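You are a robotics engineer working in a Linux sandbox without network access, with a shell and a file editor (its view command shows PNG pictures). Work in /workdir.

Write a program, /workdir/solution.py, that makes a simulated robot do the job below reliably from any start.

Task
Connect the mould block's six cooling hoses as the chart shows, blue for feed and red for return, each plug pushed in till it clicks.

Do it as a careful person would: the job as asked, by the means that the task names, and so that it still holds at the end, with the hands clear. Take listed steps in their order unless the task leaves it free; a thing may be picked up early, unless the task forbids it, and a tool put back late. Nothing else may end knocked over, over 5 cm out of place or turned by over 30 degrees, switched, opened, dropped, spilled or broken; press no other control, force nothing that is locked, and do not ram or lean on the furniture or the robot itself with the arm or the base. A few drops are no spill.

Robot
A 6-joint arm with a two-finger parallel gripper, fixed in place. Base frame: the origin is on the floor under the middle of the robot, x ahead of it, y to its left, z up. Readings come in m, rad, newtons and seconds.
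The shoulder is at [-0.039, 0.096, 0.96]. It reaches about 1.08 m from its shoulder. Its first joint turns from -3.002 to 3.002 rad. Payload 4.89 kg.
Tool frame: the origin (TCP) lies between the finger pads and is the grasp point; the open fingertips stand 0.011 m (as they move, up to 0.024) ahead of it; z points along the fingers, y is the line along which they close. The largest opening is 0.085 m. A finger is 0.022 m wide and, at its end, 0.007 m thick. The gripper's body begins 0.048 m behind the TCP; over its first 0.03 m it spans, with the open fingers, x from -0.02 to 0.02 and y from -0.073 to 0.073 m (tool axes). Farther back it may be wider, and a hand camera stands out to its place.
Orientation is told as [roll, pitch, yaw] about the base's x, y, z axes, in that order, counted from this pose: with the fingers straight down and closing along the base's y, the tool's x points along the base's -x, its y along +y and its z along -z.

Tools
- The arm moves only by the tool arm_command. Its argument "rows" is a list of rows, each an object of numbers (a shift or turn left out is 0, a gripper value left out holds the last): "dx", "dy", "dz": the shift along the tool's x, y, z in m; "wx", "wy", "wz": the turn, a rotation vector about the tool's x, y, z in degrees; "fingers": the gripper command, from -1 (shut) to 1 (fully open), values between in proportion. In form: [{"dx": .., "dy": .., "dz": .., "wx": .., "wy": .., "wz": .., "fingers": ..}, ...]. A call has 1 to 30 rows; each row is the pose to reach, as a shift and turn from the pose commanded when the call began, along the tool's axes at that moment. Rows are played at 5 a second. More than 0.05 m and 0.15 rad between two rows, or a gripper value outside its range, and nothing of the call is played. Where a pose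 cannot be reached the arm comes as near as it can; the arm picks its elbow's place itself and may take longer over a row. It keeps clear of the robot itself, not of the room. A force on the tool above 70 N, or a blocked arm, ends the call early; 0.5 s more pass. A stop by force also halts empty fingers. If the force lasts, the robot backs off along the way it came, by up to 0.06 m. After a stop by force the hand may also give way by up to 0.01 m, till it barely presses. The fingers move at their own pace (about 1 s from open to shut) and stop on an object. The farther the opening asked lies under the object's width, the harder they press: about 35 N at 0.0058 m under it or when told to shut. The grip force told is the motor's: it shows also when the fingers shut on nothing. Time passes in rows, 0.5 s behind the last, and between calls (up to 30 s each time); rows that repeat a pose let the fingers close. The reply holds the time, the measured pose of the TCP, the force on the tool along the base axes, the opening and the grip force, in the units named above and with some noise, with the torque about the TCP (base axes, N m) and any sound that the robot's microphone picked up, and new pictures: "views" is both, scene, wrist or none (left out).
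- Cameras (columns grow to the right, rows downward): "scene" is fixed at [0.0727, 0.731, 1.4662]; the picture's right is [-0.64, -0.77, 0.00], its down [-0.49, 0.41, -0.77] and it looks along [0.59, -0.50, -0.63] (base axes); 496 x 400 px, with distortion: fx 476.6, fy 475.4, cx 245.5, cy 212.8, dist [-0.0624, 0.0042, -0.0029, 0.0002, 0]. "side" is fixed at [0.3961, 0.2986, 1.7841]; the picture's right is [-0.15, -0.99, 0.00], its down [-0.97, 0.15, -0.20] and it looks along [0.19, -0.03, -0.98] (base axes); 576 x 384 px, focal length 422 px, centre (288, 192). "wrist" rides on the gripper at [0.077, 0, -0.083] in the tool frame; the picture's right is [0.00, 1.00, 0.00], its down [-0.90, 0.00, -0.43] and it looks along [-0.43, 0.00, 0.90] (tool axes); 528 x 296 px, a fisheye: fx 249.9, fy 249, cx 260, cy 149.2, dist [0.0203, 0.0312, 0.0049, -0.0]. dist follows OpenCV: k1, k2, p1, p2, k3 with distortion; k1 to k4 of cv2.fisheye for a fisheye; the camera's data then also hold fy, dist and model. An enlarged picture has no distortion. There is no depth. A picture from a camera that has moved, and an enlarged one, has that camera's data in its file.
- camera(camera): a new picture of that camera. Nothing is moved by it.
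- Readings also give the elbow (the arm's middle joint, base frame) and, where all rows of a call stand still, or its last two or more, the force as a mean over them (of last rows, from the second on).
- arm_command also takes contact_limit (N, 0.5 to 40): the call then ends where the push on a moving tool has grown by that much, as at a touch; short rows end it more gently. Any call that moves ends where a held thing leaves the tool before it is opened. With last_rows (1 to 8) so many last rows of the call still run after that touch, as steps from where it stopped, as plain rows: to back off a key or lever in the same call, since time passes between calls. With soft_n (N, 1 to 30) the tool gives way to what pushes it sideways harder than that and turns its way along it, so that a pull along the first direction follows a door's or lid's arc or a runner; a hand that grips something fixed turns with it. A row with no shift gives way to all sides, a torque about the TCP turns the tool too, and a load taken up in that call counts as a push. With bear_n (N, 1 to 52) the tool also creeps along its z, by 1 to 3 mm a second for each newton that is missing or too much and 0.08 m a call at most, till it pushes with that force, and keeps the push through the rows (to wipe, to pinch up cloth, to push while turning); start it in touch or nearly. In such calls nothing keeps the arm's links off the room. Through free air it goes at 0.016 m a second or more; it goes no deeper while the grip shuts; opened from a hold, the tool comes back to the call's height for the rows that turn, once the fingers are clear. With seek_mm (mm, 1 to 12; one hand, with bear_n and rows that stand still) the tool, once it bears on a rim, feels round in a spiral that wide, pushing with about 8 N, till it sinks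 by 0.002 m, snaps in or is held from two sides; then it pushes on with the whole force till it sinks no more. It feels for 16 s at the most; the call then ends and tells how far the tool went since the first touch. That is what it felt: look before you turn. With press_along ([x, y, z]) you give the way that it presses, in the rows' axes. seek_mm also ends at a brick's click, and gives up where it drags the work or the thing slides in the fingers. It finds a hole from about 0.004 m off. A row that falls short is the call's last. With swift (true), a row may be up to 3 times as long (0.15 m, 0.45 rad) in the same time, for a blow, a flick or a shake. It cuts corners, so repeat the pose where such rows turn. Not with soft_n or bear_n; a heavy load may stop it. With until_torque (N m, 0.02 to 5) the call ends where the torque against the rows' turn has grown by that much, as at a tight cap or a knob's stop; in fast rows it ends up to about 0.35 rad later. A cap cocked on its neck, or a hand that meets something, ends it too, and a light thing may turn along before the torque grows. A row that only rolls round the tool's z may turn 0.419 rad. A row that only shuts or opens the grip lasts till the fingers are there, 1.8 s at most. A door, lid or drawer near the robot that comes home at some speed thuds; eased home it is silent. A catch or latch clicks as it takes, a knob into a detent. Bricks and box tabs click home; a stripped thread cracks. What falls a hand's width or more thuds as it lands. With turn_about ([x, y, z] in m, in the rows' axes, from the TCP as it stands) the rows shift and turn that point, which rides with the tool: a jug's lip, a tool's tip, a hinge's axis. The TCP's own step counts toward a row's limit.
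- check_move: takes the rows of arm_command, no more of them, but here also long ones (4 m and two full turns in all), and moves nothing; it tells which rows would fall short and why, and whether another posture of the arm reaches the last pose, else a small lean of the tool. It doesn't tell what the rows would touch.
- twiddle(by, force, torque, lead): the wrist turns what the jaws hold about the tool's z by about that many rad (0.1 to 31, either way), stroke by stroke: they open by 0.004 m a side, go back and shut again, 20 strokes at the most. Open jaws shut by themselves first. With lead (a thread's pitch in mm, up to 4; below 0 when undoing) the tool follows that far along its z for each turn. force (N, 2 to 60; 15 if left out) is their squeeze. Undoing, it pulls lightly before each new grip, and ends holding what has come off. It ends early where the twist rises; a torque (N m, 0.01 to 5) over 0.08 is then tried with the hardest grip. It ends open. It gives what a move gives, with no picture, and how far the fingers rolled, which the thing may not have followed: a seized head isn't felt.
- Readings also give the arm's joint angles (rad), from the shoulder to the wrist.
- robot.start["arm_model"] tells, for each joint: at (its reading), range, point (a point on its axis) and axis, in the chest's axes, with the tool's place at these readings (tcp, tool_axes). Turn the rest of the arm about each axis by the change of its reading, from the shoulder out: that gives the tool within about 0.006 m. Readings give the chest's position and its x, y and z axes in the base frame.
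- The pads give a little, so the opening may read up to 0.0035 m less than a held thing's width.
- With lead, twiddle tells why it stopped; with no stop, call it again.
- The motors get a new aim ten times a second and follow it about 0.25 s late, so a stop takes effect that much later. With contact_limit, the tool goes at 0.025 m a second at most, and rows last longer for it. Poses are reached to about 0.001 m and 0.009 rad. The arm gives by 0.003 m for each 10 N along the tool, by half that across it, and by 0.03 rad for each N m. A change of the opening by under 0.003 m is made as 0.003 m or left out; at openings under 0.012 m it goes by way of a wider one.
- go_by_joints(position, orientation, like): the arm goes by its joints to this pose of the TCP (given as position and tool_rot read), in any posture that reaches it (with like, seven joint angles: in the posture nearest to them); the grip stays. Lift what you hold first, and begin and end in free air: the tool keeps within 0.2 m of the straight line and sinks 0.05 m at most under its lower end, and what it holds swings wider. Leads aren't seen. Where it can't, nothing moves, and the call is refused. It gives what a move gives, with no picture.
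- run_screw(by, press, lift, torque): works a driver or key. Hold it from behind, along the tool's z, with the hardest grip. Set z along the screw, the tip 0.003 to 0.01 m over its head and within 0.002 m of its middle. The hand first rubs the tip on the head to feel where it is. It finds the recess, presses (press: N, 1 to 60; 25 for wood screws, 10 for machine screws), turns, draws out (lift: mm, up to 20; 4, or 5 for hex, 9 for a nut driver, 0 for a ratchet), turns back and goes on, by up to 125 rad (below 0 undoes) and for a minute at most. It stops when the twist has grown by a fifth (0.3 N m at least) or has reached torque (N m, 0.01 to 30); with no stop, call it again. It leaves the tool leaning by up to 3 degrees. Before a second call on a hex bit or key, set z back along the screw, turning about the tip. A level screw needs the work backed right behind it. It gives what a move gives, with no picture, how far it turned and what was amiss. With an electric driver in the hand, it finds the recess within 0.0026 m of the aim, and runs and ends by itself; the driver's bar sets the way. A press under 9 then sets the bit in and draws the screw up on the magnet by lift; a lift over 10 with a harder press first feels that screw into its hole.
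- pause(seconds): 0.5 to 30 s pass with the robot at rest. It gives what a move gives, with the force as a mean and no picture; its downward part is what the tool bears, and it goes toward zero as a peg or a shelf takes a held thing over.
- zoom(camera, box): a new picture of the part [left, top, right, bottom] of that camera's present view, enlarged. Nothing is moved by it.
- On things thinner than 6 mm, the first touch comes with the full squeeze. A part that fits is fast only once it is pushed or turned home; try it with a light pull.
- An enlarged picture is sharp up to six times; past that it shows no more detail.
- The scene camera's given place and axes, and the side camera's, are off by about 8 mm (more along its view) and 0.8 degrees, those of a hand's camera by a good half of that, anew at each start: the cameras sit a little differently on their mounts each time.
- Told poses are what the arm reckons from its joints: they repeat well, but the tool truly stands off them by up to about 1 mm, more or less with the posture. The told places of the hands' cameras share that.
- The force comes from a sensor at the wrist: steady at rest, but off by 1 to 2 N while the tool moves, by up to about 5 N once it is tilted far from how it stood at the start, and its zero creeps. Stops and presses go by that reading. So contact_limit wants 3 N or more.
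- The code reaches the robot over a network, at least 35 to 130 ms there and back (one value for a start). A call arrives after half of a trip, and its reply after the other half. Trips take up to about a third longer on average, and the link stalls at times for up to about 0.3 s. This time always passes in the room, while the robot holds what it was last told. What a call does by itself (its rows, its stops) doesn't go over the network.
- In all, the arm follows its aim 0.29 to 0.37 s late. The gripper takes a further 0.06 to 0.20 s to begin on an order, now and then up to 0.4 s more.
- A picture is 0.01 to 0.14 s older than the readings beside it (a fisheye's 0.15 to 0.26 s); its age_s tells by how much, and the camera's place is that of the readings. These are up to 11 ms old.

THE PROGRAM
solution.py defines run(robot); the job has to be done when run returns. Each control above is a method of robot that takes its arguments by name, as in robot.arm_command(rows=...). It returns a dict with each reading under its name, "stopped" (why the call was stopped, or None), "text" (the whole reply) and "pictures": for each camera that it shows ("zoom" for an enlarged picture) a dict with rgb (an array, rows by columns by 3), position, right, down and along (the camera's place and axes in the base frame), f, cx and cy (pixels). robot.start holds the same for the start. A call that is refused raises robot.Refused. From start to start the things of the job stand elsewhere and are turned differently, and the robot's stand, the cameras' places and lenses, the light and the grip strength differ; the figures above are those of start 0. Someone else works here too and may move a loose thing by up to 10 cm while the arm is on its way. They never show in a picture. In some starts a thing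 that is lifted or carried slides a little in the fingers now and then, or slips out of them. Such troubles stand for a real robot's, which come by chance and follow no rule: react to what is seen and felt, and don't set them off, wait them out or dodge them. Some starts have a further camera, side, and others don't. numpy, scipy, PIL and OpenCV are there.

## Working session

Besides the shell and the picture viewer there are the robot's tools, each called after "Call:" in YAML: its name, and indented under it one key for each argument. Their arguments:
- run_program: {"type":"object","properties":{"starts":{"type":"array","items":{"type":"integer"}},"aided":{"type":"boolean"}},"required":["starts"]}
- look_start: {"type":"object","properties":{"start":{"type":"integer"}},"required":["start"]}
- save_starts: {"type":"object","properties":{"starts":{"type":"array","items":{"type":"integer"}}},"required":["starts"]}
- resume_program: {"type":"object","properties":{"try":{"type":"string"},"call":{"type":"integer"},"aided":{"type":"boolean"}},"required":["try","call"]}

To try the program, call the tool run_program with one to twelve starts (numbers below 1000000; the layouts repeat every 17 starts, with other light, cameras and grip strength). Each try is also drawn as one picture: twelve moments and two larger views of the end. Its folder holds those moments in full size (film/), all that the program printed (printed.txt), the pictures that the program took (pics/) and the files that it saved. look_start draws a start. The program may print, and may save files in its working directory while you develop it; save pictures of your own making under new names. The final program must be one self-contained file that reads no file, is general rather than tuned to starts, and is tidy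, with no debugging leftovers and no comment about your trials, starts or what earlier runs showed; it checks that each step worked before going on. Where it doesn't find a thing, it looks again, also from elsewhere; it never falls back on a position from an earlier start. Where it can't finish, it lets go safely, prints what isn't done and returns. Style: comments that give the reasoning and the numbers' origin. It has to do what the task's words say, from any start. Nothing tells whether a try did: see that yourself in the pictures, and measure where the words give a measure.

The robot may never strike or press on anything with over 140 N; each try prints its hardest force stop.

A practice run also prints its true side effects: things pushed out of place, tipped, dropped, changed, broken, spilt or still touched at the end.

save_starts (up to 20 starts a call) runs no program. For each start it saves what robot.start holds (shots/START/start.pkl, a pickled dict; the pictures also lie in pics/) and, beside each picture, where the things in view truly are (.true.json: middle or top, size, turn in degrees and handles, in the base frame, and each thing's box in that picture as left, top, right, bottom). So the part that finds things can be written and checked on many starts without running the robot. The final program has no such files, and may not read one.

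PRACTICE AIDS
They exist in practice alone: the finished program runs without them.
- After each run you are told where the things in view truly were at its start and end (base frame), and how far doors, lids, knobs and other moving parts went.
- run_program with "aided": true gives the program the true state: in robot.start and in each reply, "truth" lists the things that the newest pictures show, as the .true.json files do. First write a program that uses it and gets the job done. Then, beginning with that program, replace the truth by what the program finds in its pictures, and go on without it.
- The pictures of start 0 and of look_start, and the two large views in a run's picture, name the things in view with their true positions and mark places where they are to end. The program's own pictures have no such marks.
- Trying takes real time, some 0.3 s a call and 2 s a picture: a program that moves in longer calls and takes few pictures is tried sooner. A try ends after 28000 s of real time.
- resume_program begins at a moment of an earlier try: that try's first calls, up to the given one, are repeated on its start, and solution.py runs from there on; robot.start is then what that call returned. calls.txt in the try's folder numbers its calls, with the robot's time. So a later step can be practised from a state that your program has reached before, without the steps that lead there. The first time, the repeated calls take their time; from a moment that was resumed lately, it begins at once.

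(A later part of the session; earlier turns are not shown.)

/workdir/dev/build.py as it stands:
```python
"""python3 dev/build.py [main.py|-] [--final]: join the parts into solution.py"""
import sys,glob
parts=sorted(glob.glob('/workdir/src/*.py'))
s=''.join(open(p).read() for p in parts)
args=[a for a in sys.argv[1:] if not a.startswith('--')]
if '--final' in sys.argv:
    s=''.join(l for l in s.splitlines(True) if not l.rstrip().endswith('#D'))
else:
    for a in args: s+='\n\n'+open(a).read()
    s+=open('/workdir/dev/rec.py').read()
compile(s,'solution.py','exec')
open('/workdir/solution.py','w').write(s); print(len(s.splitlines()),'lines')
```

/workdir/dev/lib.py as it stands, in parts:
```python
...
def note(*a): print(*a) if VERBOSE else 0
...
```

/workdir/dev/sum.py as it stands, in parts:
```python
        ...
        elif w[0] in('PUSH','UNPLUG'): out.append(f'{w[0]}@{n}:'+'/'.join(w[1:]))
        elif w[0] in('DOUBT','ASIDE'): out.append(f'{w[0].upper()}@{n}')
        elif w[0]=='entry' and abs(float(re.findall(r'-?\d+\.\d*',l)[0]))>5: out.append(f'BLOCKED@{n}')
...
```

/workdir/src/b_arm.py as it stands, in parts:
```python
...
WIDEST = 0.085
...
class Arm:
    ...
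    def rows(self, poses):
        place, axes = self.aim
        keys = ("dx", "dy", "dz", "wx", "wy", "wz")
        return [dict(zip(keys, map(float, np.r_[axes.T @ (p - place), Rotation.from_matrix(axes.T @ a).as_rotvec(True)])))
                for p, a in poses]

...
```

Call:
run_program:
  starts: [103,107,111,113,114,116,118,105,109,115]
  aided: false

```text
start 103: the program ran to its end; ended at 778 s after 353 calls; force stops 0; side effects: none; picture: runs/025_start103/film.png
truly, at the start (base frame, m): blue hose middle [0.617, 0.415, 0.745]; blue hose plug middle [0.723, 0.411, 0.748], turned 74.0 degrees; blue hose plug middle [0.71, 0.363, 0.748], turned 75.0 degrees; blue hose middle [0.733, 0.319, 0.745]; blue hose plug middle [0.829, 0.366, 0.748], turned 103.0 degrees; blue hose plug middle [0.84, 0.318, 0.748], turned 103.0 degrees; blue hose middle [0.713, 0.185, 0.745]; blue hose plug middle [0.813, 0.223, 0.748], turned 97.0 degrees; blue hose plug middle [0.819, 0.174, 0.748], turned 98.0 degrees; red hose middle [0.73, 0.077, 0.745]; red hose plug middle [0.825, 0.123, 0.748], turned 102.0 degrees; red hose plug middle [0.836, 0.074, 0.748], turned 103.0 degrees; red hose middle [0.662, -0.016, 0.745]; red hose plug middle [0.76, 0.024, 0.748], turned 99.0 degrees; red hose plug middle [0.768, -0.025, 0.748], turned 99.0 degrees; red hose middle [0.663, -0.094, 0.745]
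truly, at the end (base frame, m): blue hose middle [0.802, 0.29, 0.782]; blue hose plug middle [0.897, 0.325, 0.788], turned 90.0 degrees; blue hose plug middle [0.913, 0.264, 0.788], turned 86.0 degrees; blue hose middle [0.812, 0.315, 0.775]; blue hose plug middle [0.897, 0.415, 0.788], turned 92.0 degrees; blue hose plug middle [0.91, 0.219, 0.788], turned 85.0 degrees; blue hose middle [0.81, 0.272, 0.778]; blue hose plug middle [0.897, 0.37, 0.788], turned 92.0 degrees; blue hose plug middle [0.907, 0.175, 0.788], turned 84.0 degrees; red hose middle [0.817, 0.015, 0.775]; red hose plug middle [0.904, 0.128, 0.788], turned 89.0 degrees; red hose plug middle [0.897, -0.104, 0.788], turned 88.0 degrees; red hose middle [0.797, 0.038, 0.778]; red hose plug middle [0.902, 0.084, 0.788], turned 87.0 degrees; red hose plug middle [0.897, -0.014, 0.788], turned 89.0 degrees; red hose middle [0.795, -0.008, 0.781]
All six hoses are connected as the chart shows.

start 107: the program ran to its end; ended at 829 s after 383 calls; force stops 0; side effects: none; picture: runs/025_start107/film.png
truly, at the start (base frame, m): blue hose middle [0.645, 0.472, 0.745]; blue hose plug middle [0.75, 0.457, 0.748], turned 68.0 degrees; blue hose plug middle [0.732, 0.411, 0.748], turned 68.0 degrees; blue hose middle [0.643, 0.359, 0.745]; blue hose plug middle [0.749, 0.358, 0.748], turned 76.0 degrees; blue hose plug middle [0.737, 0.309, 0.748], turned 76.0 degrees; blue hose middle [0.62, 0.197, 0.745]; blue hose plug middle [0.721, 0.23, 0.748], turned 95.0 degrees; blue hose plug middle [0.725, 0.18, 0.748], turned 95.0 degrees; red hose middle [0.607, 0.112, 0.745]; red hose plug middle [0.711, 0.133, 0.748], turned 87.0 degrees; red hose plug middle [0.709, 0.083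, 0.748], turned 88.0 degrees; red hose middle [0.654, -0.028, 0.745]; red hose plug middle [0.739, 0.036, 0.748], turned 113.0 degrees; red hose plug middle [0.759, -0.01, 0.748], turned 114.0 degrees; red hose middle [0.603, -0.105, 0.745]
truly, at the end (base frame, m): blue hose middle [0.697, 0.294, 0.781]; blue hose plug middle [0.797, 0.325, 0.788], turned 90.0 degrees; blue hose plug middle [0.804, 0.268, 0.788], turned 91.0 degrees; blue hose middle [0.709, 0.317, 0.775]; blue hose plug middle [0.797, 0.414, 0.788], turned 92.0 degrees; blue hose plug middle [0.805, 0.224, 0.788], turned 90.0 degrees; blue hose middle [0.709, 0.271, 0.777]; blue hose plug middle [0.797, 0.369, 0.788], turned 92.0 degrees; blue hose plug middle [0.806, 0.179, 0.788], turned 90.0 degrees; red hose middle [0.701, -0.005, 0.781]; red hose plug middle [0.81, 0.043, 0.788], turned 92.0 degrees; red hose plug middle [0.797, -0.06, 0.788], turned 90.0 degrees; red hose middle [0.719, 0.015, 0.775]; red hose plug middle [0.807, 0.132, 0.788], turned 94.0 degrees; red hose plug middle [0.797, -0.104, 0.788], turned 87.0 degrees; red hose middle [0.701, 0.04, 0.778]
All six hoses are connected as the chart shows.

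start 111: the program ran to its end; ended at 810 s after 376 calls; force stops 0; side effects: none; picture: runs/025_start111/film.png
truly, at the start (base frame, m): blue hose middle [0.527, 0.442, 0.745]; blue hose plug middle [0.633, 0.442, 0.748], turned 76.0 degrees; blue hose plug middle [0.621, 0.393, 0.748], turned 77.0 degrees; blue hose middle [0.482, 0.251, 0.745]; blue hose plug middle [0.588, 0.26, 0.748], turned 81.0 degrees; blue hose plug middle [0.58, 0.21, 0.748], turned 81.0 degrees; blue hose middle [0.576, 0.189, 0.748]; blue hose plug middle [0.676, 0.22, 0.749], turned 93.0 degrees; blue hose plug middle [0.681, 0.17, 0.749], turned 95.0 degrees; red hose middle [0.528, 0.116, 0.745]; red hose plug middle [0.633, 0.132, 0.748], turned 85.0 degrees; red hose plug middle [0.629, 0.082, 0.748], turned 85.0 degrees; red hose middle [0.574, -0.047, 0.745]; red hose plug middle [0.656, 0.022, 0.748], turned 117.0 degrees; red hose plug middle [0.678, -0.023, 0.748], turned 117.0 degrees; red hose middle [0.611, -0.151, 0.745]
truly, at the end (base frame, m): blue hose middle [0.654, 0.319, 0.776]; blue hose plug middle [0.747, 0.414, 0.788], turned 91.0 degrees; blue hose plug middle [0.747, 0.223, 0.788], turned 88.0 degrees; blue hose middle [0.643, 0.295, 0.785]; blue hose plug middle [0.747, 0.325, 0.788], turned 90.0 degrees; blue hose plug middle [0.747, 0.267, 0.788], turned 90.0 degrees; blue hose middle [0.653, 0.275, 0.781]; blue hose plug middle [0.747, 0.369, 0.788], turned 92.0 degrees; blue hose plug middle [0.747, 0.178, 0.788], turned 88.0 degrees; red hose middle [0.645, -0.009, 0.781]; red hose plug middle [0.747, 0.042, 0.788], turned 91.0 degrees; red hose plug middle [0.747, -0.06, 0.788], turned 90.0 degrees; red hose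 middle [0.663, 0.013, 0.775]; red hose plug middle [0.747, 0.132, 0.788], turned 93.0 degrees; red hose plug middle [0.747, -0.104, 0.788], turned 88.0 degrees; red hose middle [0.645, 0.035, 0.778]
All six hoses are connected as the chart shows.

start 113: the program ran to its end; ended at 766 s after 363 calls; force stops 0; side effects: none; picture: runs/025_start113/film.png
truly, at the start (base frame, m): blue hose middle [0.595, 0.586, 0.745]; blue hose plug middle [0.701, 0.575, 0.748], turned 71.0 degrees; blue hose plug middle [0.685, 0.528, 0.748], turned 71.0 degrees; blue hose middle [0.594, 0.479, 0.745]; blue hose plug middle [0.7, 0.474, 0.748], turned 74.0 degrees; blue hose plug middle [0.686, 0.426, 0.748], turned 74.0 degrees; blue hose middle [0.656, 0.345, 0.745]; blue hose plug middle [0.76, 0.368, 0.748], turned 89.0 degrees; blue hose plug middle [0.759, 0.318, 0.748], turned 89.0 degrees; red hose middle [0.582, 0.27, 0.745]; red hose plug middle [0.687, 0.283, 0.748], turned 84.0 degrees; red hose plug middle [0.682, 0.234, 0.748], turned 84.0 degrees; red hose middle [0.655, 0.131, 0.745]; red hose plug middle [0.752, 0.176, 0.748], turned 101.0 degrees; red hose plug middle [0.762, 0.127, 0.748], turned 102.0 degrees; red hose middle [0.648, 0.013, 0.745]
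truly, at the end (base frame, m): blue hose middle [0.693, 0.446, 0.781]; blue hose plug middle [0.797, 0.475, 0.788], turned 90.0 degrees; blue hose plug middle [0.797, 0.422, 0.788], turned 94.0 degrees; blue hose middle [0.706, 0.467, 0.774]; blue hose plug middle [0.797, 0.564, 0.788], turned 92.0 degrees; blue hose plug middle [0.8, 0.377, 0.788], turned 93.0 degrees; blue hose middle [0.707, 0.422, 0.778]; blue hose plug middle [0.797, 0.52, 0.788], turned 91.0 degrees; blue hose plug middle [0.803, 0.332, 0.788], turned 93.0 degrees; red hose middle [0.702, 0.191, 0.778]; red hose plug middle [0.811, 0.242, 0.788], turned 95.0 degrees; red hose plug middle [0.797, 0.135, 0.788], turned 89.0 degrees; red hose middle [0.719, 0.165, 0.775]; red hose plug middle [0.807, 0.286, 0.788], turned 97.0 degrees; red hose plug middle [0.797, 0.046, 0.788], turned 88.0 degrees; red hose middle [0.704, 0.146, 0.78]
All six hoses are connected as the chart shows.

start 114: the program ran to its end; ended at 821 s after 382 calls; force stops 0; side effects: none; picture: runs/025_start114/film.png
truly, at the start (base frame, m): blue hose middle [0.665, 0.58, 0.745]; blue hose plug middle [0.772, 0.58, 0.748], turned 77.0 degrees; blue hose plug middle [0.76, 0.532, 0.748], turned 77.0 degrees; blue hose middle [0.638, 0.409, 0.745]; blue hose plug middle [0.742, 0.432, 0.748], turned 89.0 degrees; blue hose plug middle [0.741, 0.382, 0.748], turned 89.0 degrees; blue hose middle [0.583, 0.279, 0.745]; blue hose plug middle [0.675, 0.332, 0.748], turned 106.0 degrees; blue hose plug middle [0.689, 0.284, 0.748], turned 106.0 degrees; red hose middle [0.611, 0.164, 0.745]; red hose plug middle [0.695, 0.229, 0.748], turned 114.0 degrees; red hose plug middle [0.716, 0.183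, 0.748], turned 114.0 degrees; red hose middle [0.579, 0.07, 0.745]; red hose plug middle [0.668, 0.127, 0.748], turned 109.0 degrees; red hose plug middle [0.685, 0.079, 0.748], turned 109.0 degrees; red hose middle [0.585, -0.061, 0.745]
truly, at the end (base frame, m): blue hose middle [0.693, 0.397, 0.782]; blue hose plug middle [0.797, 0.425, 0.788], turned 90.0 degrees; blue hose plug middle [0.797, 0.368, 0.788], turned 90.0 degrees; blue hose middle [0.704, 0.419, 0.775]; blue hose plug middle [0.797, 0.514, 0.788], turned 92.0 degrees; blue hose plug middle [0.797, 0.323, 0.788], turned 88.0 degrees; blue hose middle [0.704, 0.373, 0.778]; blue hose plug middle [0.797, 0.469, 0.788], turned 92.0 degrees; blue hose plug middle [0.797, 0.278, 0.788], turned 88.0 degrees; red hose middle [0.695, 0.091, 0.786]; red hose plug middle [0.797, 0.04, 0.788], turned -90.0 degrees; red hose plug middle [0.797, 0.142, 0.788], turned -89.0 degrees; red hose middle [0.713, 0.114, 0.776]; red hose plug middle [0.797, 0.231, 0.788], turned 93.0 degrees; red hose plug middle [0.797, -0.004, 0.788], turned 87.0 degrees; red hose middle [0.695, 0.136, 0.78]
All six hoses are connected as the chart shows.

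start 116: the program ran to its end; ended at 806 s after 376 calls; force stops 0; side effects: none; picture: runs/025_start116/film.png
truly, at the start (base frame, m): blue hose middle [0.617, 0.58, 0.745]; blue hose plug middle [0.724, 0.582, 0.748], turned 78.0 degrees; blue hose plug middle [0.713, 0.533, 0.748], turned 78.0 degrees; blue hose middle [0.558, 0.439, 0.745]; blue hose plug middle [0.663, 0.423, 0.748], turned 68.0 degrees; blue hose plug middle [0.645, 0.377, 0.748], turned 68.0 degrees; blue hose middle [0.615, 0.341, 0.745]; blue hose plug middle [0.722, 0.338, 0.748], turned 75.0 degrees; blue hose plug middle [0.709, 0.289, 0.748], turned 75.0 degrees; red hose middle [0.638, 0.211, 0.745]; red hose plug middle [0.741, 0.24, 0.748], turned 92.0 degrees; red hose plug middle [0.743, 0.189, 0.748], turned 92.0 degrees; red hose middle [0.65, 0.081, 0.745]; red hose plug middle [0.747, 0.125, 0.748], turned 101.0 degrees; red hose plug middle [0.757, 0.076, 0.748], turned 101.0 degrees; red hose middle [0.593, -0.02, 0.745]
truly, at the end (base frame, m): blue hose middle [0.698, 0.392, 0.782]; blue hose plug middle [0.797, 0.425, 0.788], turned 90.0 degrees; blue hose plug middle [0.805, 0.37, 0.788], turned 93.0 degrees; blue hose middle [0.71, 0.417, 0.776]; blue hose plug middle [0.797, 0.514, 0.788], turned 92.0 degrees; blue hose plug middle [0.807, 0.326, 0.788], turned 92.0 degrees; blue hose middle [0.711, 0.371, 0.778]; blue hose plug middle [0.797, 0.47, 0.788], turned 91.0 degrees; blue hose plug middle [0.81, 0.281, 0.788], turned 92.0 degrees; red hose middle [0.706, 0.097, 0.781]; red hose plug middle [0.818, 0.145, 0.788], turned 94.0 degrees; red hose plug middle [0.797, 0.04, 0.788], turned 90.0 degrees; red hose middle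 [0.722, 0.116, 0.775]; red hose plug middle [0.813, 0.235, 0.788], turned 96.0 degrees; red hose plug middle [0.797, -0.004, 0.788], turned 88.0 degrees; red hose middle [0.705, 0.142, 0.777]
All six hoses are connected as the chart shows.

start 118: the program ran to its end; ended at 812 s after 375 calls; force stops 0; side effects: none; picture: runs/025_start118/film.png
truly, at the start (base frame, m): blue hose middle [0.571, 0.667, 0.745]; blue hose plug middle [0.678, 0.662, 0.748], turned 74.0 degrees; blue hose plug middle [0.664, 0.614, 0.748], turned 74.0 degrees; blue hose middle [0.557, 0.477, 0.745]; blue hose plug middle [0.647, 0.533, 0.748], turned 108.0 degrees; blue hose plug middle [0.663, 0.486, 0.748], turned 109.0 degrees; blue hose middle [0.617, 0.404, 0.745]; blue hose plug middle [0.722, 0.42, 0.748], turned 85.0 degrees; blue hose plug middle [0.718, 0.37, 0.748], turned 85.0 degrees; red hose middle [0.554, 0.286, 0.745]; red hose plug middle [0.647, 0.335, 0.748], turned 104.0 degrees; red hose plug middle [0.662, 0.287, 0.748], turned 104.0 degrees; red hose middle [0.514, 0.204, 0.745]; red hose plug middle [0.616, 0.223, 0.748], turned 87.0 degrees; red hose plug middle [0.618, 0.192, 0.748], turned 97.0 degrees; red hose middle [0.594, 0.039, 0.745]
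truly, at the end (base frame, m): blue hose middle [0.65, 0.49, 0.781]; blue hose plug middle [0.747, 0.525, 0.788], turned 90.0 degrees; blue hose plug middle [0.759, 0.47, 0.788], turned 95.0 degrees; blue hose middle [0.663, 0.515, 0.775]; blue hose plug middle [0.747, 0.614, 0.788], turned 92.0 degrees; blue hose plug middle [0.764, 0.426, 0.788], turned 93.0 degrees; blue hose middle [0.665, 0.468, 0.777]; blue hose plug middle [0.747, 0.569, 0.788], turned 92.0 degrees; blue hose plug middle [0.768, 0.382, 0.788], turned 93.0 degrees; red hose middle [0.663, 0.201, 0.781]; red hose plug middle [0.78, 0.246, 0.788], turned 95.0 degrees; red hose plug middle [0.747, 0.14, 0.788], turned 90.0 degrees; red hose middle [0.661, 0.245, 0.777]; red hose plug middle [0.776, 0.291, 0.788], turned 96.0 degrees; red hose plug middle [0.747, 0.185, 0.788], turned 89.0 degrees; red hose middle [0.677, 0.216, 0.775]
All six hoses are connected as the chart shows.

start 105: the program ran to its end; ended at 974 s after 417 calls; force stops 0; side effects: none; picture: runs/025_start105/film.png
truly, at the start (base frame, m): blue hose middle [0.696, 0.544, 0.745]; blue hose plug middle [0.802, 0.533, 0.748], turned 70.0 degrees; blue hose plug middle [0.786, 0.486, 0.748], turned 70.0 degrees; blue hose middle [0.706, 0.423, 0.745]; blue hose plug middle [0.807, 0.391, 0.748], turned 59.0 degrees; blue hose plug middle [0.782, 0.348, 0.748], turned 59.0 degrees; blue hose middle [0.704, 0.32, 0.745]; blue hose plug middle [0.807, 0.292, 0.748], turned 61.0 degrees; blue hose plug middle [0.783, 0.248, 0.748], turned 61.0 degrees; red hose middle [0.623, 0.123, 0.745]; red hose plug middle [0.713, 0.182, 0.748], turned 111.0 degrees; red hose plug middle [0.726, 0.138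, 0.748], turned 112.0 degrees; red hose middle [0.642, -0.018, 0.756]; red hose plug middle [0.694, 0.067, 0.75], turned -20.0 degrees; red hose plug middle [0.717, 0.047, 0.749], turned -55.0 degrees; red hose middle [0.707, -0.005, 0.745]
truly, at the end (base frame, m): blue hose middle [0.755, 0.321, 0.777]; blue hose plug middle [0.847, 0.419, 0.788], turned 92.0 degrees; blue hose plug middle [0.848, 0.227, 0.788], turned 92.0 degrees; blue hose middle [0.754, 0.367, 0.775]; blue hose plug middle [0.847, 0.464, 0.788], turned 92.0 degrees; blue hose plug middle [0.845, 0.272, 0.788], turned 92.0 degrees; blue hose middle [0.741, 0.346, 0.782]; blue hose plug middle [0.847, 0.375, 0.788], turned 90.0 degrees; blue hose plug middle [0.842, 0.316, 0.788], turned 94.0 degrees; red hose middle [0.764, 0.062, 0.777]; red hose plug middle [0.851, 0.181, 0.788], turned 97.0 degrees; red hose plug middle [0.847, -0.054, 0.788], turned 88.0 degrees; red hose middle [0.749, 0.086, 0.78]; red hose plug middle [0.847, 0.035, 0.788], turned -90.0 degrees; red hose plug middle [0.854, 0.136, 0.788], turned -86.0 degrees; red hose middle [0.751, 0.032, 0.787]
All six hoses are connected as the chart shows.

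start 109: the program ran to its end; ended at 1499 s after 620 calls; force stops 0; side effects: none; picture: runs/025_start109/film.png
truly, at the start (base frame, m): blue hose middle [0.608, 0.624, 0.745]; blue hose plug middle [0.714, 0.627, 0.748], turned 78.0 degrees; blue hose plug middle [0.704, 0.578, 0.748], turned 78.0 degrees; blue hose middle [0.657, 0.464, 0.745]; blue hose plug middle [0.746, 0.521, 0.748], turned 108.0 degrees; blue hose plug middle [0.763, 0.474, 0.748], turned 109.0 degrees; blue hose middle [0.673, 0.466, 0.752]; blue hose plug middle [0.736, 0.384, 0.749], turned 26.0 degrees; blue hose plug middle [0.717, 0.371, 0.749], turned 37.0 degrees; red hose middle [0.619, 0.274, 0.745]; red hose plug middle [0.71, 0.329, 0.748], turned 107.0 degrees; red hose plug middle [0.725, 0.281, 0.748], turned 108.0 degrees; red hose middle [0.653, 0.188, 0.745]; red hose plug middle [0.752, 0.228, 0.748], turned 98.0 degrees; red hose plug middle [0.759, 0.178, 0.748], turned 99.0 degrees; red hose middle [0.591, 0.102, 0.745]
truly, at the end (base frame, m): blue hose middle [0.704, 0.519, 0.776]; blue hose plug middle [0.797, 0.614, 0.788], turned 92.0 degrees; blue hose plug middle [0.797, 0.423, 0.788], turned 88.0 degrees; blue hose middle [0.693, 0.496, 0.784]; blue hose plug middle [0.797, 0.525, 0.788], turned 90.0 degrees; blue hose plug middle [0.797, 0.468, 0.788], turned 90.0 degrees; blue hose middle [0.704, 0.474, 0.781]; blue hose plug middle [0.797, 0.378, 0.788], turned -92.0 degrees; blue hose plug middle [0.797, 0.569, 0.788], turned -88.0 degrees; red hose middle [0.695, 0.19, 0.781]; red hose plug middle [0.797, 0.242, 0.788], turned 91.0 degrees; red hose plug middle [0.797, 0.14, 0.788], turned 90.0 degrees; red hose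 middle [0.714, 0.214, 0.775]; red hose plug middle [0.797, 0.332, 0.788], turned 92.0 degrees; red hose plug middle [0.797, 0.096, 0.788], turned 88.0 degrees; red hose middle [0.695, 0.235, 0.777]
All six hoses are connected as the chart shows.

start 115: the program ran to its end; ended at 964 s after 416 calls; force stops 0; side effects: none; picture: runs/025_start115/film.png
truly, at the start (base frame, m): blue hose middle [0.473, 0.462, 0.745]; blue hose plug middle [0.571, 0.504, 0.748], turned 100.0 degrees; blue hose plug middle [0.579, 0.455, 0.748], turned 100.0 degrees; blue hose middle [0.464, 0.33, 0.748]; blue hose plug middle [0.559, 0.379, 0.749], turned 104.0 degrees; blue hose plug middle [0.57, 0.334, 0.748], turned 106.0 degrees; blue hose middle [0.489, 0.317, 0.754]; blue hose plug middle [0.519, 0.218, 0.749], turned -156.0 degrees; blue hose plug middle [0.495, 0.218, 0.75], turned 171.0 degrees; red hose middle [0.534, 0.154, 0.745]; red hose plug middle [0.635, 0.185, 0.748], turned 94.0 degrees; red hose plug middle [0.638, 0.135, 0.748], turned 94.0 degrees; red hose middle [0.472, 0.068, 0.745]; red hose plug middle [0.577, 0.079, 0.748], turned 83.0 degrees; red hose plug middle [0.571, 0.029, 0.748], turned 82.0 degrees; red hose middle [0.479, -0.023, 0.745]
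truly, at the end (base frame, m): blue hose middle [0.603, 0.364, 0.777]; blue hose plug middle [0.697, 0.464, 0.788], turned 92.0 degrees; blue hose plug middle [0.691, 0.264, 0.788], turned 89.0 degrees; blue hose middle [0.59, 0.344, 0.788]; blue hose plug middle [0.69, 0.308, 0.788], turned -89.0 degrees; blue hose plug middle [0.697, 0.375, 0.788], turned -90.0 degrees; blue hose middle [0.603, 0.319, 0.784]; blue hose plug middle [0.692, 0.219, 0.788], turned -90.0 degrees; blue hose plug middle [0.697, 0.419, 0.788], turned -88.0 degrees; red hose middle [0.594, 0.035, 0.78]; red hose plug middle [0.696, 0.083, 0.788], turned 92.0 degrees; red hose plug middle [0.697, -0.01, 0.788], turned 90.0 degrees; red hose middle [0.609, 0.057, 0.775]; red hose plug middle [0.693, 0.172, 0.788], turned 94.0 degrees; red hose plug middle [0.697, -0.054, 0.788], turned 88.0 degrees; red hose middle [0.593, 0.08, 0.778]
All six hoses are connected as the chart shows.
```

```bash
cd /workdir && python3 dev/sum.py 025 | cut -c1-700; ls runs/025_start109 runs/025_start109/film; cat runs/025_start109/printed.txt
```

```text
025_start103 D(-110) 6<-96,45> E(-75) 4<-85,44> BLOCKED@119 5(110) F<110,52> B(110) 1<106,40> 2(-75) C<-86,36> 3(-50) A<-55,28> |  hoses are connected as the chart shows.
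025_start105 D(-80) 6<-88,25> BLOCKED@67 4(70) BLOCKED@95 SEEK@97:5.2>10.1 E<63,29> 5(105) ASIDE@133 5(105) F<118,67> 1(-80) B<-92,33> BLOCKED@254 2(-75) C<-86,35> A(50) ASIDE@319 A(50) ASIDE@339 A(55) 3<49,30> |  hoses are connected as the chart shows.
025_start107 D(-80) 6<-97,36> 4(70) E<77,34> 5(105) ASIDE@131 5(110) F<108,56> 1(-80) B<-91,34> C(110) 2<125,65> 3(-50) A<-57,27> BLOCKED@366 SEEK@368:6.0>10.9 |  hoses are connected as the chart shows.
025_start109 6(80) D<92,33> 4(70) BLOCKED@95 E<73,31> 5(105) ASIDE@131 5(105) BLOCKED@168 F<118,54> 1(-55) B<-74,29> ASIDE@239 B<-117,210> BLOCKED@273 2(-75) ASIDE@283 2(-75) ASIDE@305 2(-75) BLOCKED@342 C<-87,37> A(50) ASIDE@379 A(50) 3<31,22> MISHAP@436[stopped in row 18: the force on the to] 3<32,22> ASIDE@446 DOUBT@464 3<99,46> ASIDE@470 3<140,90> ASIDE@488 UNPLUG@488:A NOCLICK @496:pop 3(-50) ASIDE@509 3(-50) BLOCKED@546 A<-56,31> PUSH@588:D/1.4 |  hoses are connected as the chart shows.
025_start111 6(80) D<90,32> 4(75) E<83,38> 5(105) ASIDE@130 5(105) F<104,47> 1(-80) B<-92,33> C(110) 2<135,74> A(50) 3<36,28> BLOCKED@360 |  hoses are connected as the chart shows.
025_start113 D(-80) 6<-98,29> E(-105) 4<-98,41> 5(105) F<108,60> B(110) 1<97,45> C(110) 2<118,62> 3(-55) A<-61,27> BLOCKED@346 SEEK@348:5.7>10.2 |  hoses are connected as the chart shows.
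025_start114 D(-80) 6<-100,46> E(-80) 4<-88,40> 5(105) ASIDE@132 5(105) F<102,48> 1(-80) B<-94,35> C(110) 2<128,52> 3(-50) A<-61,30> |  hoses are connected as the chart shows.
025_start115 6(80) D<90,34> E(-80) 4<-87,36> 5(100) ASIDE@132 5(100) F<99,39> B(105) 1<99,40> 2(-80) ASIDE@265 C(110) 2<130,70> 3(-55) ASIDE@339 3(-55) A<-72,35> |  hoses are connected as the chart shows.
025_start116 6(80) D<91,32> 4(65) E<76,32> BLOCKED@119 5(105) ASIDE@130 5(105) F<115,60> 1(-80) B<-93,35> C(110) 2<120,58> 3(-55) A<-58,26> |  hoses are connected as the chart shows.
025_start118 6(80) BLOCKED@40 D<91,34> 4(65) E<76,34> BLOCKED@118 5(110) ASIDE@129 5(110) F<113,60> 1(-80) B<-96,36> C(110) 2<118,65> 3(-50) A<-59,28> |  hoses are connected as the chart shows.
runs/025_start109:
calls.txt
film
film.png
log.pkl
looks.pkl
notes.txt
pics
printed.txt
rig.pkl
solution.py

runs/025_start109/film:
00_0s.png
01_38s.png
02_95s.png
03_143s.png
04_214s.png
05_343s.png
06_482s.png
07_745s.png
08_876s.png
09_1033s.png
10_1279s.png
11_1499s.png
All six hoses are connected as the chart shows.
```

View /workdir/runs/025_start109/film.png

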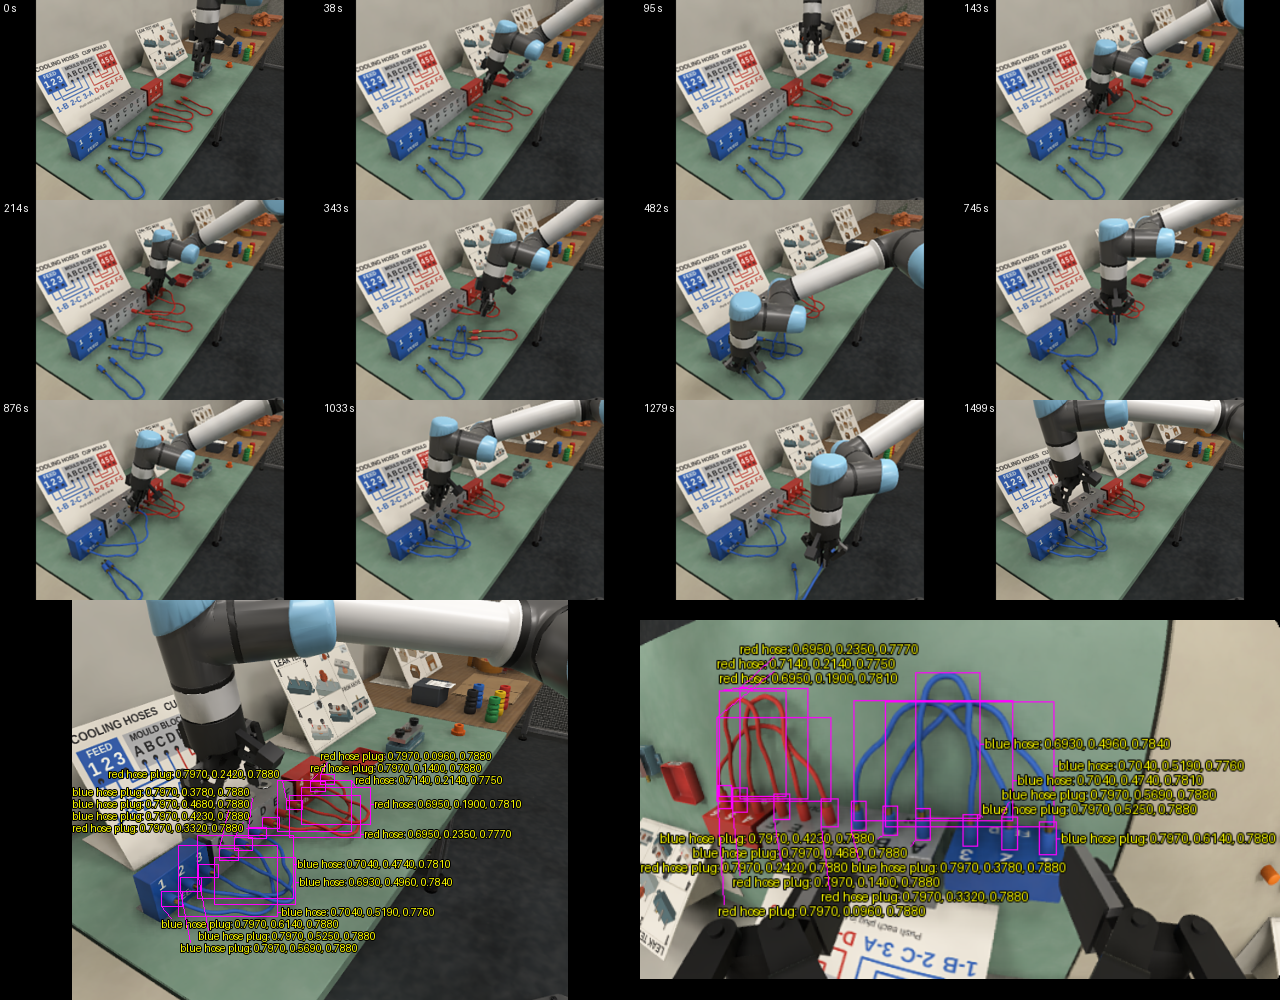

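```bash
cd /workdir && cat > dev/t_moved.py <<'EOF'
import pickle,glob,sys,numpy as np,collections
def load(p):
    f=open(p,'rb')
    while True:
        try: yield pickle.load(f)
        except EOFError: return
stops=collections.Counter(); heard=collections.Counter()
import re
for d in sorted(glob.glob('runs/02[0145]_*')):
    for n,name,args,o in load(d+'/log.pkl'):
        if o.get('stopped'): stops[re.sub(r'[\d.]+','#',o['stopped'])[:110]]+=1
        for l in o.get('text','').splitlines():
            if l.startswith('heard'): heard[l[:50]]+=1
for k,v in stops.most_common(): print(v,k)
for k,v in heard.most_common(): print(v,k)
o=next(load('runs/024_start34/log.pkl'))[3]
print(str(o['truth'])[:700])
EOF
python3 dev/t_moved.py
```

```text
210 stopped in row #: the force on the tool changed by as much as was asked; the commanded pose now lies on the ro
9 stopped in row #: it sank and bears again, or is held from two sides; the commanded pose is now the measured o
1 stopped in row #: the force on the tool passed its limit at # N (the readings are from after the stop); the co
422 heard: snap
4 heard: pop
[{'name': 'blue hose', 'centre': [0.558, 0.585, 0.745], 'corners': [[0.491, 0.602, 0.743], [0.619, 0.529, 0.748], [0.64, 0.575, 0.748], [0.508, 0.631, 0.744]], 'top_z': 0.749}, {'name': 'blue hose plug', 'centre': [0.662, 0.564, 0.748], 'size': [0.017, 0.017, 0.052], 'yaw': 65.0, 'tilt': 90, 'foot_top_z': [0.74, 0.757]}, {'name': 'blue hose plug', 'centre': [0.641, 0.519, 0.748], 'size': [0.017, 0.017, 0.052], 'yaw': 65.0, 'tilt': 90, 'foot_top_z': [0.74, 0.757]}, {'name': 'blue hose', 'centre': [0.575, 0.426, 0.745], 'corners': [[0.507, 0.428, 0.743], [0.647, 0.383, 0.748], [0.658, 0.431, 0.748], [0.517, 0.46, 0.744]], 'top_z': 0.749}, {'name': 'blue hose plug', 'centre':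 [0.682, 0.426, 0.7
```

```bash
cd /workdir && grep -l "passed its limit" runs/02*/notes.txt; cat > dev/t_moved2.py <<'EOF'
import pickle,glob,sys,numpy as np
def load(p):
    f=open(p,'rb')
    while True:
        try: yield pickle.load(f)
        except EOFError: return
for d in sorted(glob.glob('runs/02[014]_*')):
    L=list(load(d+'/log.pkl'))
    P0=np.array([t['centre'] for t in L[0][3]['truth'] if t['name']=='blue hose plug'])
    # blue plugs at the first blue grip: did they move while only red ones were handled?
    last=None
    first_blue=[int(l.split(']')[0][1:]) for l in open(d+'/notes.txt') if ' FIRST ' in l and l.split()[2] in '123ABC'][0]
    worst=0
    for n,name,args,o in L[:first_blue]:
        if 'truth' in o:
            for t in o['truth']:
                if t['name']=='blue hose plug': worst=max(worst,np.linalg.norm(P0-t['centre'],axis=1).min())
    # slides: differences between grip at take and at measuring
    print(d.split('/')[-1],'blue moved by at most',round(worst,3),end='; ')
    sl=[]
    import re
    hold=None
    for l in open(d+'/notes.txt'):
        w=l.split('] ',1)[1]
        if w.startswith('hold'):
            v=[float(x) for x in re.findall(r'-?\d+\.\d*',w)]; hold=(v[3],v[5],v[6])
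        if w.startswith('held') and hold:
            v=[float(x) for x in re.findall(r'-?\d+\.\d*(?:e-\d+)?',w)]; sl.append((round(1000*np.hypot(v[0]-hold[0],v[2]-hold[1]),1),round(v[3]-hold[2],2))); hold=None
    print('slide mm',max(s[0] for s in sl),'lean',max(abs(s[1]) for s in sl))
EOF
python3 dev/t_moved2.py
```

```text
runs/020_start22/notes.txt
020_start18 blue moved by at most 0; slide mm 4.0 lean 0.03
020_start22 blue moved by at most 0; slide mm 4.9 lean 0.09
020_start26 blue moved by at most 0.001; slide mm 3.6 lean 0.02
020_start28 blue moved by at most 0; slide mm 3.9 lean 0.03
020_start29 blue moved by at most 0; slide mm 4.2 lean 0.05
020_start30 blue moved by at most 0; slide mm 3.8 lean 0.1
020_start31 blue moved by at most 0; slide mm 3.0 lean 0.06
020_start32 blue moved by at most 0; slide mm 3.9 lean 0.02
020_start33 blue moved by at most 0; slide mm 2.5 lean 0.09
020_start40 blue moved by at most 0.002; slide mm 3.3 lean 0.04
021_start39 blue moved by at most 0; slide mm 3.0 lean 0.04
021_start41 blue moved by at most 0.002; slide mm 3.2 lean 0.03
021_start47 blue moved by at most 0; slide mm 2.4 lean 0.05
021_start48 blue moved by at most 0; slide mm 2.7 lean 0.11
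021_start50 blue moved by at most 0; slide mm 5.0 lean 0.09
024_start34 blue moved by at most 0.001; slide mm 3.9 lean 0.11
024_start36 blue moved by at most 0.066; slide mm 3.5 lean 0.07
024_start37 blue moved by at most 0; slide mm 2.5 lean 0.07
024_start38 blue moved by at most 0; slide mm 4.0 lean 0.09
024_start42 blue moved by at most 0; slide mm 2.8 lean 0.03
024_start44 blue moved by at most 0; slide mm 2.8 lean 0.12
024_start49 blue moved by at most 0; slide mm 4.0 lean 0.03
024_start57 blue moved by at most 0.001; slide mm 2.6 lean 0.05
024_start58 blue moved by at most 0.014; slide mm 3.5 lean 0.05
024_start64 blue moved by at most 0; slide mm 2.7 lean 0.06
```

```bash
cd /workdir && cat > /tmp/t.py <<'EOF'
import pickle,glob,sys,numpy as np
def load(p):
    f=open(p,'rb')
    while True:
        try: yield pickle.load(f)
        except EOFError: return
for d in ['runs/024_start36','runs/024_start58']:
    last=None
    for n,name,args,o in load(d+'/log.pkl'):
        if n>240: break
        if 'truth' in o:
            P=[t['centre'] for t in o['truth'] if t['name']=='blue hose plug']
            if n==0: P0=np.array(P); print(P)
            m=[(p,round(np.linalg.norm(P0-p,axis=1).min(),3)) for p in P if np.linalg.norm(P0-p,axis=1).min()>0.005]
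            if m and m!=last: print(d,n,name,m); last=m
EOF
python3 /tmp/t.py; grep -n -E "FIRST|SECOND|ASIDE|place" runs/024_start36/notes.txt | head -14 | cut -c1-200
```

```text
[[0.744, 0.482, 0.748], [0.75, 0.433, 0.748], [0.765, 0.369, 0.748], [0.762, 0.319, 0.748], [0.84, 0.286, 0.748], [0.85, 0.255, 0.748]]
runs/024_start36 137 arm_command [([0.828, 0.287, 0.749], np.float64(0.012)), ([0.83, 0.247, 0.75], np.float64(0.022))]
runs/024_start36 139 arm_command [([0.77, 0.267, 0.749], np.float64(0.053)), ([0.785, 0.244, 0.749], np.float64(0.066))]
runs/024_start36 160 arm_command [([0.769, 0.267, 0.749], np.float64(0.052)), ([0.785, 0.244, 0.749], np.float64(0.066))]
runs/024_start36 218 arm_command [([0.757, 0.37, 0.898], np.float64(0.15)), ([0.734, 0.302, 0.756], np.float64(0.034)), ([0.769, 0.267, 0.749], np.float64(0.052)), ([0.785, 0.244, 0.749], np.float64(0.066))]
runs/024_start36 219 arm_command [([0.763, 0.37, 1.05], np.float64(0.302)), ([0.689, 0.319, 0.8], np.float64(0.09)), ([0.769, 0.267, 0.749], np.float64(0.052)), ([0.785, 0.244, 0.749], np.float64(0.066))]
runs/024_start36 220 arm_command [([0.764, 0.37, 1.085], np.float64(0.337)), ([0.692, 0.318, 0.83], np.float64(0.108)), ([0.769, 0.267, 0.749], np.float64(0.052)), ([0.785, 0.244, 0.749], np.float64(0.066))]
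runs/024_start36 221 arm_command [([0.879, 0.449, 1.085], np.float64(0.361)), ([0.806, 0.39, 0.83], np.float64(0.094)), ([0.769, 0.267, 0.749], np.float64(0.052)), ([0.785, 0.244, 0.749], np.float64(0.066))]
runs/024_start36 222 arm_command [([0.861, 0.466, 0.839], np.float64(0.147)), ([0.848, 0.38, 0.751], np.float64(0.084)), ([0.769, 0.267, 0.749], np.float64(0.052)), ([0.785, 0.244, 0.749], np.float64(0.066))]
runs/024_start36 223 arm_command [([0.861, 0.466, 0.788], np.float64(0.123)), ([0.846, 0.382, 0.749], np.float64(0.082)), ([0.769, 0.267, 0.749], np.float64(0.052)), ([0.785, 0.244, 0.749], np.float64(0.066))]
runs/024_start36 225 arm_command [([0.874, 0.465, 0.788], np.float64(0.134)), ([0.854, 0.379, 0.749], np.float64(0.09)), ([0.769, 0.267, 0.749], np.float64(0.052)), ([0.785, 0.244, 0.749], np.float64(0.066))]
runs/024_start36 226 arm_command [([0.884, 0.465, 0.788], np.float64(0.143)), ([0.863, 0.377, 0.749], np.float64(0.094)), ([0.769, 0.267, 0.749], np.float64(0.052)), ([0.785, 0.244, 0.749], np.float64(0.066))]
runs/024_start36 227 arm_command [([0.885, 0.465, 0.789], np.float64(0.145)), ([0.863, 0.377, 0.749], np.float64(0.094)), ([0.769, 0.267, 0.749], np.float64(0.052)), ([0.785, 0.244, 0.749], np.float64(0.066))]
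runs/024_start36 228 arm_command [([0.893, 0.465, 0.789], np.float64(0.152)), ([0.871, 0.374, 0.749], np.float64(0.093)), ([0.769, 0.267, 0.749], np.float64(0.052)), ([0.785, 0.244, 0.749], np.float64(0.066))]
runs/024_start36 229 arm_command [([0.897, 0.465, 0.788], np.float64(0.156)), ([0.875, 0.374, 0.749], np.float64(0.095)), ([0.769, 0.267, 0.749], np.float64(0.052)), ([0.785, 0.244, 0.749], np.float64(0.066))]
[[0.714, 0.628, 0.748], [0.704, 0.579, 0.748], [0.746, 0.521, 0.748], [0.763, 0.474, 0.748], [0.736, 0.384, 0.749], [0.717, 0.372, 0.749]]
runs/024_start58 160 arm_command [([0.76, 0.524, 0.749], np.float64(0.014)), ([0.768, 0.469, 0.749], np.float64(0.007)), ([0.718, 0.38, 0.749], np.float64(0.008))]
runs/024_start58 176 arm_command [([0.76, 0.524, 0.749], np.float64(0.014)), ([0.768, 0.469, 0.749], np.float64(0.007)), ([0.718, 0.379, 0.749], np.float64(0.007))]
runs/024_start58 236 arm_command [([0.706, 0.63, 0.893], np.float64(0.145)), ([0.679, 0.562, 0.754], np.float64(0.031)), ([0.76, 0.524, 0.749], np.float64(0.014)), ([0.768, 0.469, 0.749], np.float64(0.007)), ([0.718, 0.379, 0.749], np.float64(0.007))]
runs/024_start58 237 arm_command [([0.712, 0.629, 1.045], np.float64(0.297)), ([0.633, 0.591, 0.797], np.float64(0.087)), ([0.76, 0.524, 0.749], np.float64(0.014)), ([0.768, 0.469, 0.749], np.float64(0.007)), ([0.718, 0.379, 0.749], np.float64(0.007))]
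runs/024_start58 238 arm_command [([0.714, 0.629, 1.086], np.float64(0.338)), ([0.635, 0.589, 0.831], np.float64(0.108)), ([0.76, 0.524, 0.749], np.float64(0.014)), ([0.768, 0.469, 0.749], np.float64(0.007)), ([0.718, 0.379, 0.749], np.float64(0.007))]
runs/024_start58 239 arm_command [([0.779, 0.623, 1.086], np.float64(0.344)), ([0.704, 0.569, 0.827], np.float64(0.08)), ([0.76, 0.524, 0.749], np.float64(0.014)), ([0.768, 0.469, 0.749], np.float64(0.007)), ([0.718, 0.379, 0.749], np.float64(0.007))]
runs/024_start58 240 arm_command [([0.76, 0.616, 0.84], np.float64(0.104)), ([0.75, 0.543, 0.751], np.float64(0.023)), ([0.76, 0.524, 0.748], np.float64(0.014)), ([0.768, 0.469, 0.749], np.float64(0.007)), ([0.718, 0.379, 0.749], np.float64(0.007))]
9:[23] FIRST D [0.8191 0.0736 0.749 ] -0.11
23:[52] SECOND 6 lies [-0.0395 -0.1    -0.0396] -0.47 -0.0 0.97
41:[77] FIRST E [ 0.7315 -0.0294  0.7494] -0.08
56:[106] SECOND 4 lies [-0.0387 -0.0896 -0.037 ] -0.37 0.17 0.93
71:[131] FIRST 5 [0.8514 0.1295 0.7493] 0.105
72:[131] ASIDE [0.8514 0.1295 0.7493] hose hold 10.9 0.072 [0.8257 0.1965 0.7484] -0.02 ([np.float64(0.155)], [np.float64(0.015)])
74:[139] place (np.float64(2.7), array([-172.9483,  -64.3369,   -4.3328]), 1.93)
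78:[153] FIRST 5 [0.7167 0.1651 0.7511] 0.105
92:[181] SECOND F lies [-0.031   0.0848 -0.0371] 0.24 0.18 0.94
111:[211] FIRST 1 [0.7615 0.3695 0.7495] -0.08
124:[239] SECOND B lies [-0.0345 -0.0898 -0.0388] -0.38 0.04 0.81
155:[290] FIRST 2 [0.7661 0.2666 0.7495] -0.08
169:[318] SECOND C lies [-0.0323 -0.0814 -0.0384] -0.28 0.1 0.81
185:[344] FIRST A [0.746  0.4332 0.7495] 0.06
```

```bash
cd /workdir && cat > dev/m_slip.py <<'EOF'
class _Slippery:
    """Practice only: lets the held thing go in the middle of some carrying moves."""
    def __init__(s, r):
        s._r = r; s.start = r.start; s.Refused = r.Refused
        s.rnd = np.random.default_rng(int(r.start['pictures']['wrist']['rgb'].sum()) % 100000)
        s.last = r.start; s.left = 2; s.shut = False
    def zoom(s, **kw): return s._r.zoom(**kw)
    def arm_command(s, rows, **kw):
        if 'fingers' in rows[0]: s.shut = rows[0]['fingers'] <= -0.999
        travel = max(math.hypot(r['dx'], r['dy'], r['dz']) for r in rows)
        carrying = s.shut and s.last['width'] > 0.004 and travel > 0.05 and len(rows) > 4
        if carrying and s.left and s.rnd.random() < 0.05:
            s.left -= 1
            k = int(s.rnd.integers(3, len(rows)))
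            o = s._r.arm_command(rows=rows[:k], **kw)
            w = 2 * (o['width'] + 0.008) / WIDEST - 1
            s._r.arm_command(rows=[dict(fingers=w)] * 4)
            o = dict(s._r.arm_command(rows=[dict(fingers=-1)] * 2))
            note('DROPPED at', o['position'], o['width'])
            o['stopped'] = 'the held thing left the tool'
        else:
            o = s._r.arm_command(rows=rows, **kw)
        s.last = o
        return o
_job_run = run
def run(robot):
    _job_run(_Slippery(robot))
EOF
python3 dev/build.py dev/m_slip.py && sed -i "s/elif w\[0\] in('DOUBT','ASIDE')/elif w[0] in('DOUBT','ASIDE','DROPPED')/" dev/sum.py
```

```text
1721 lines
```

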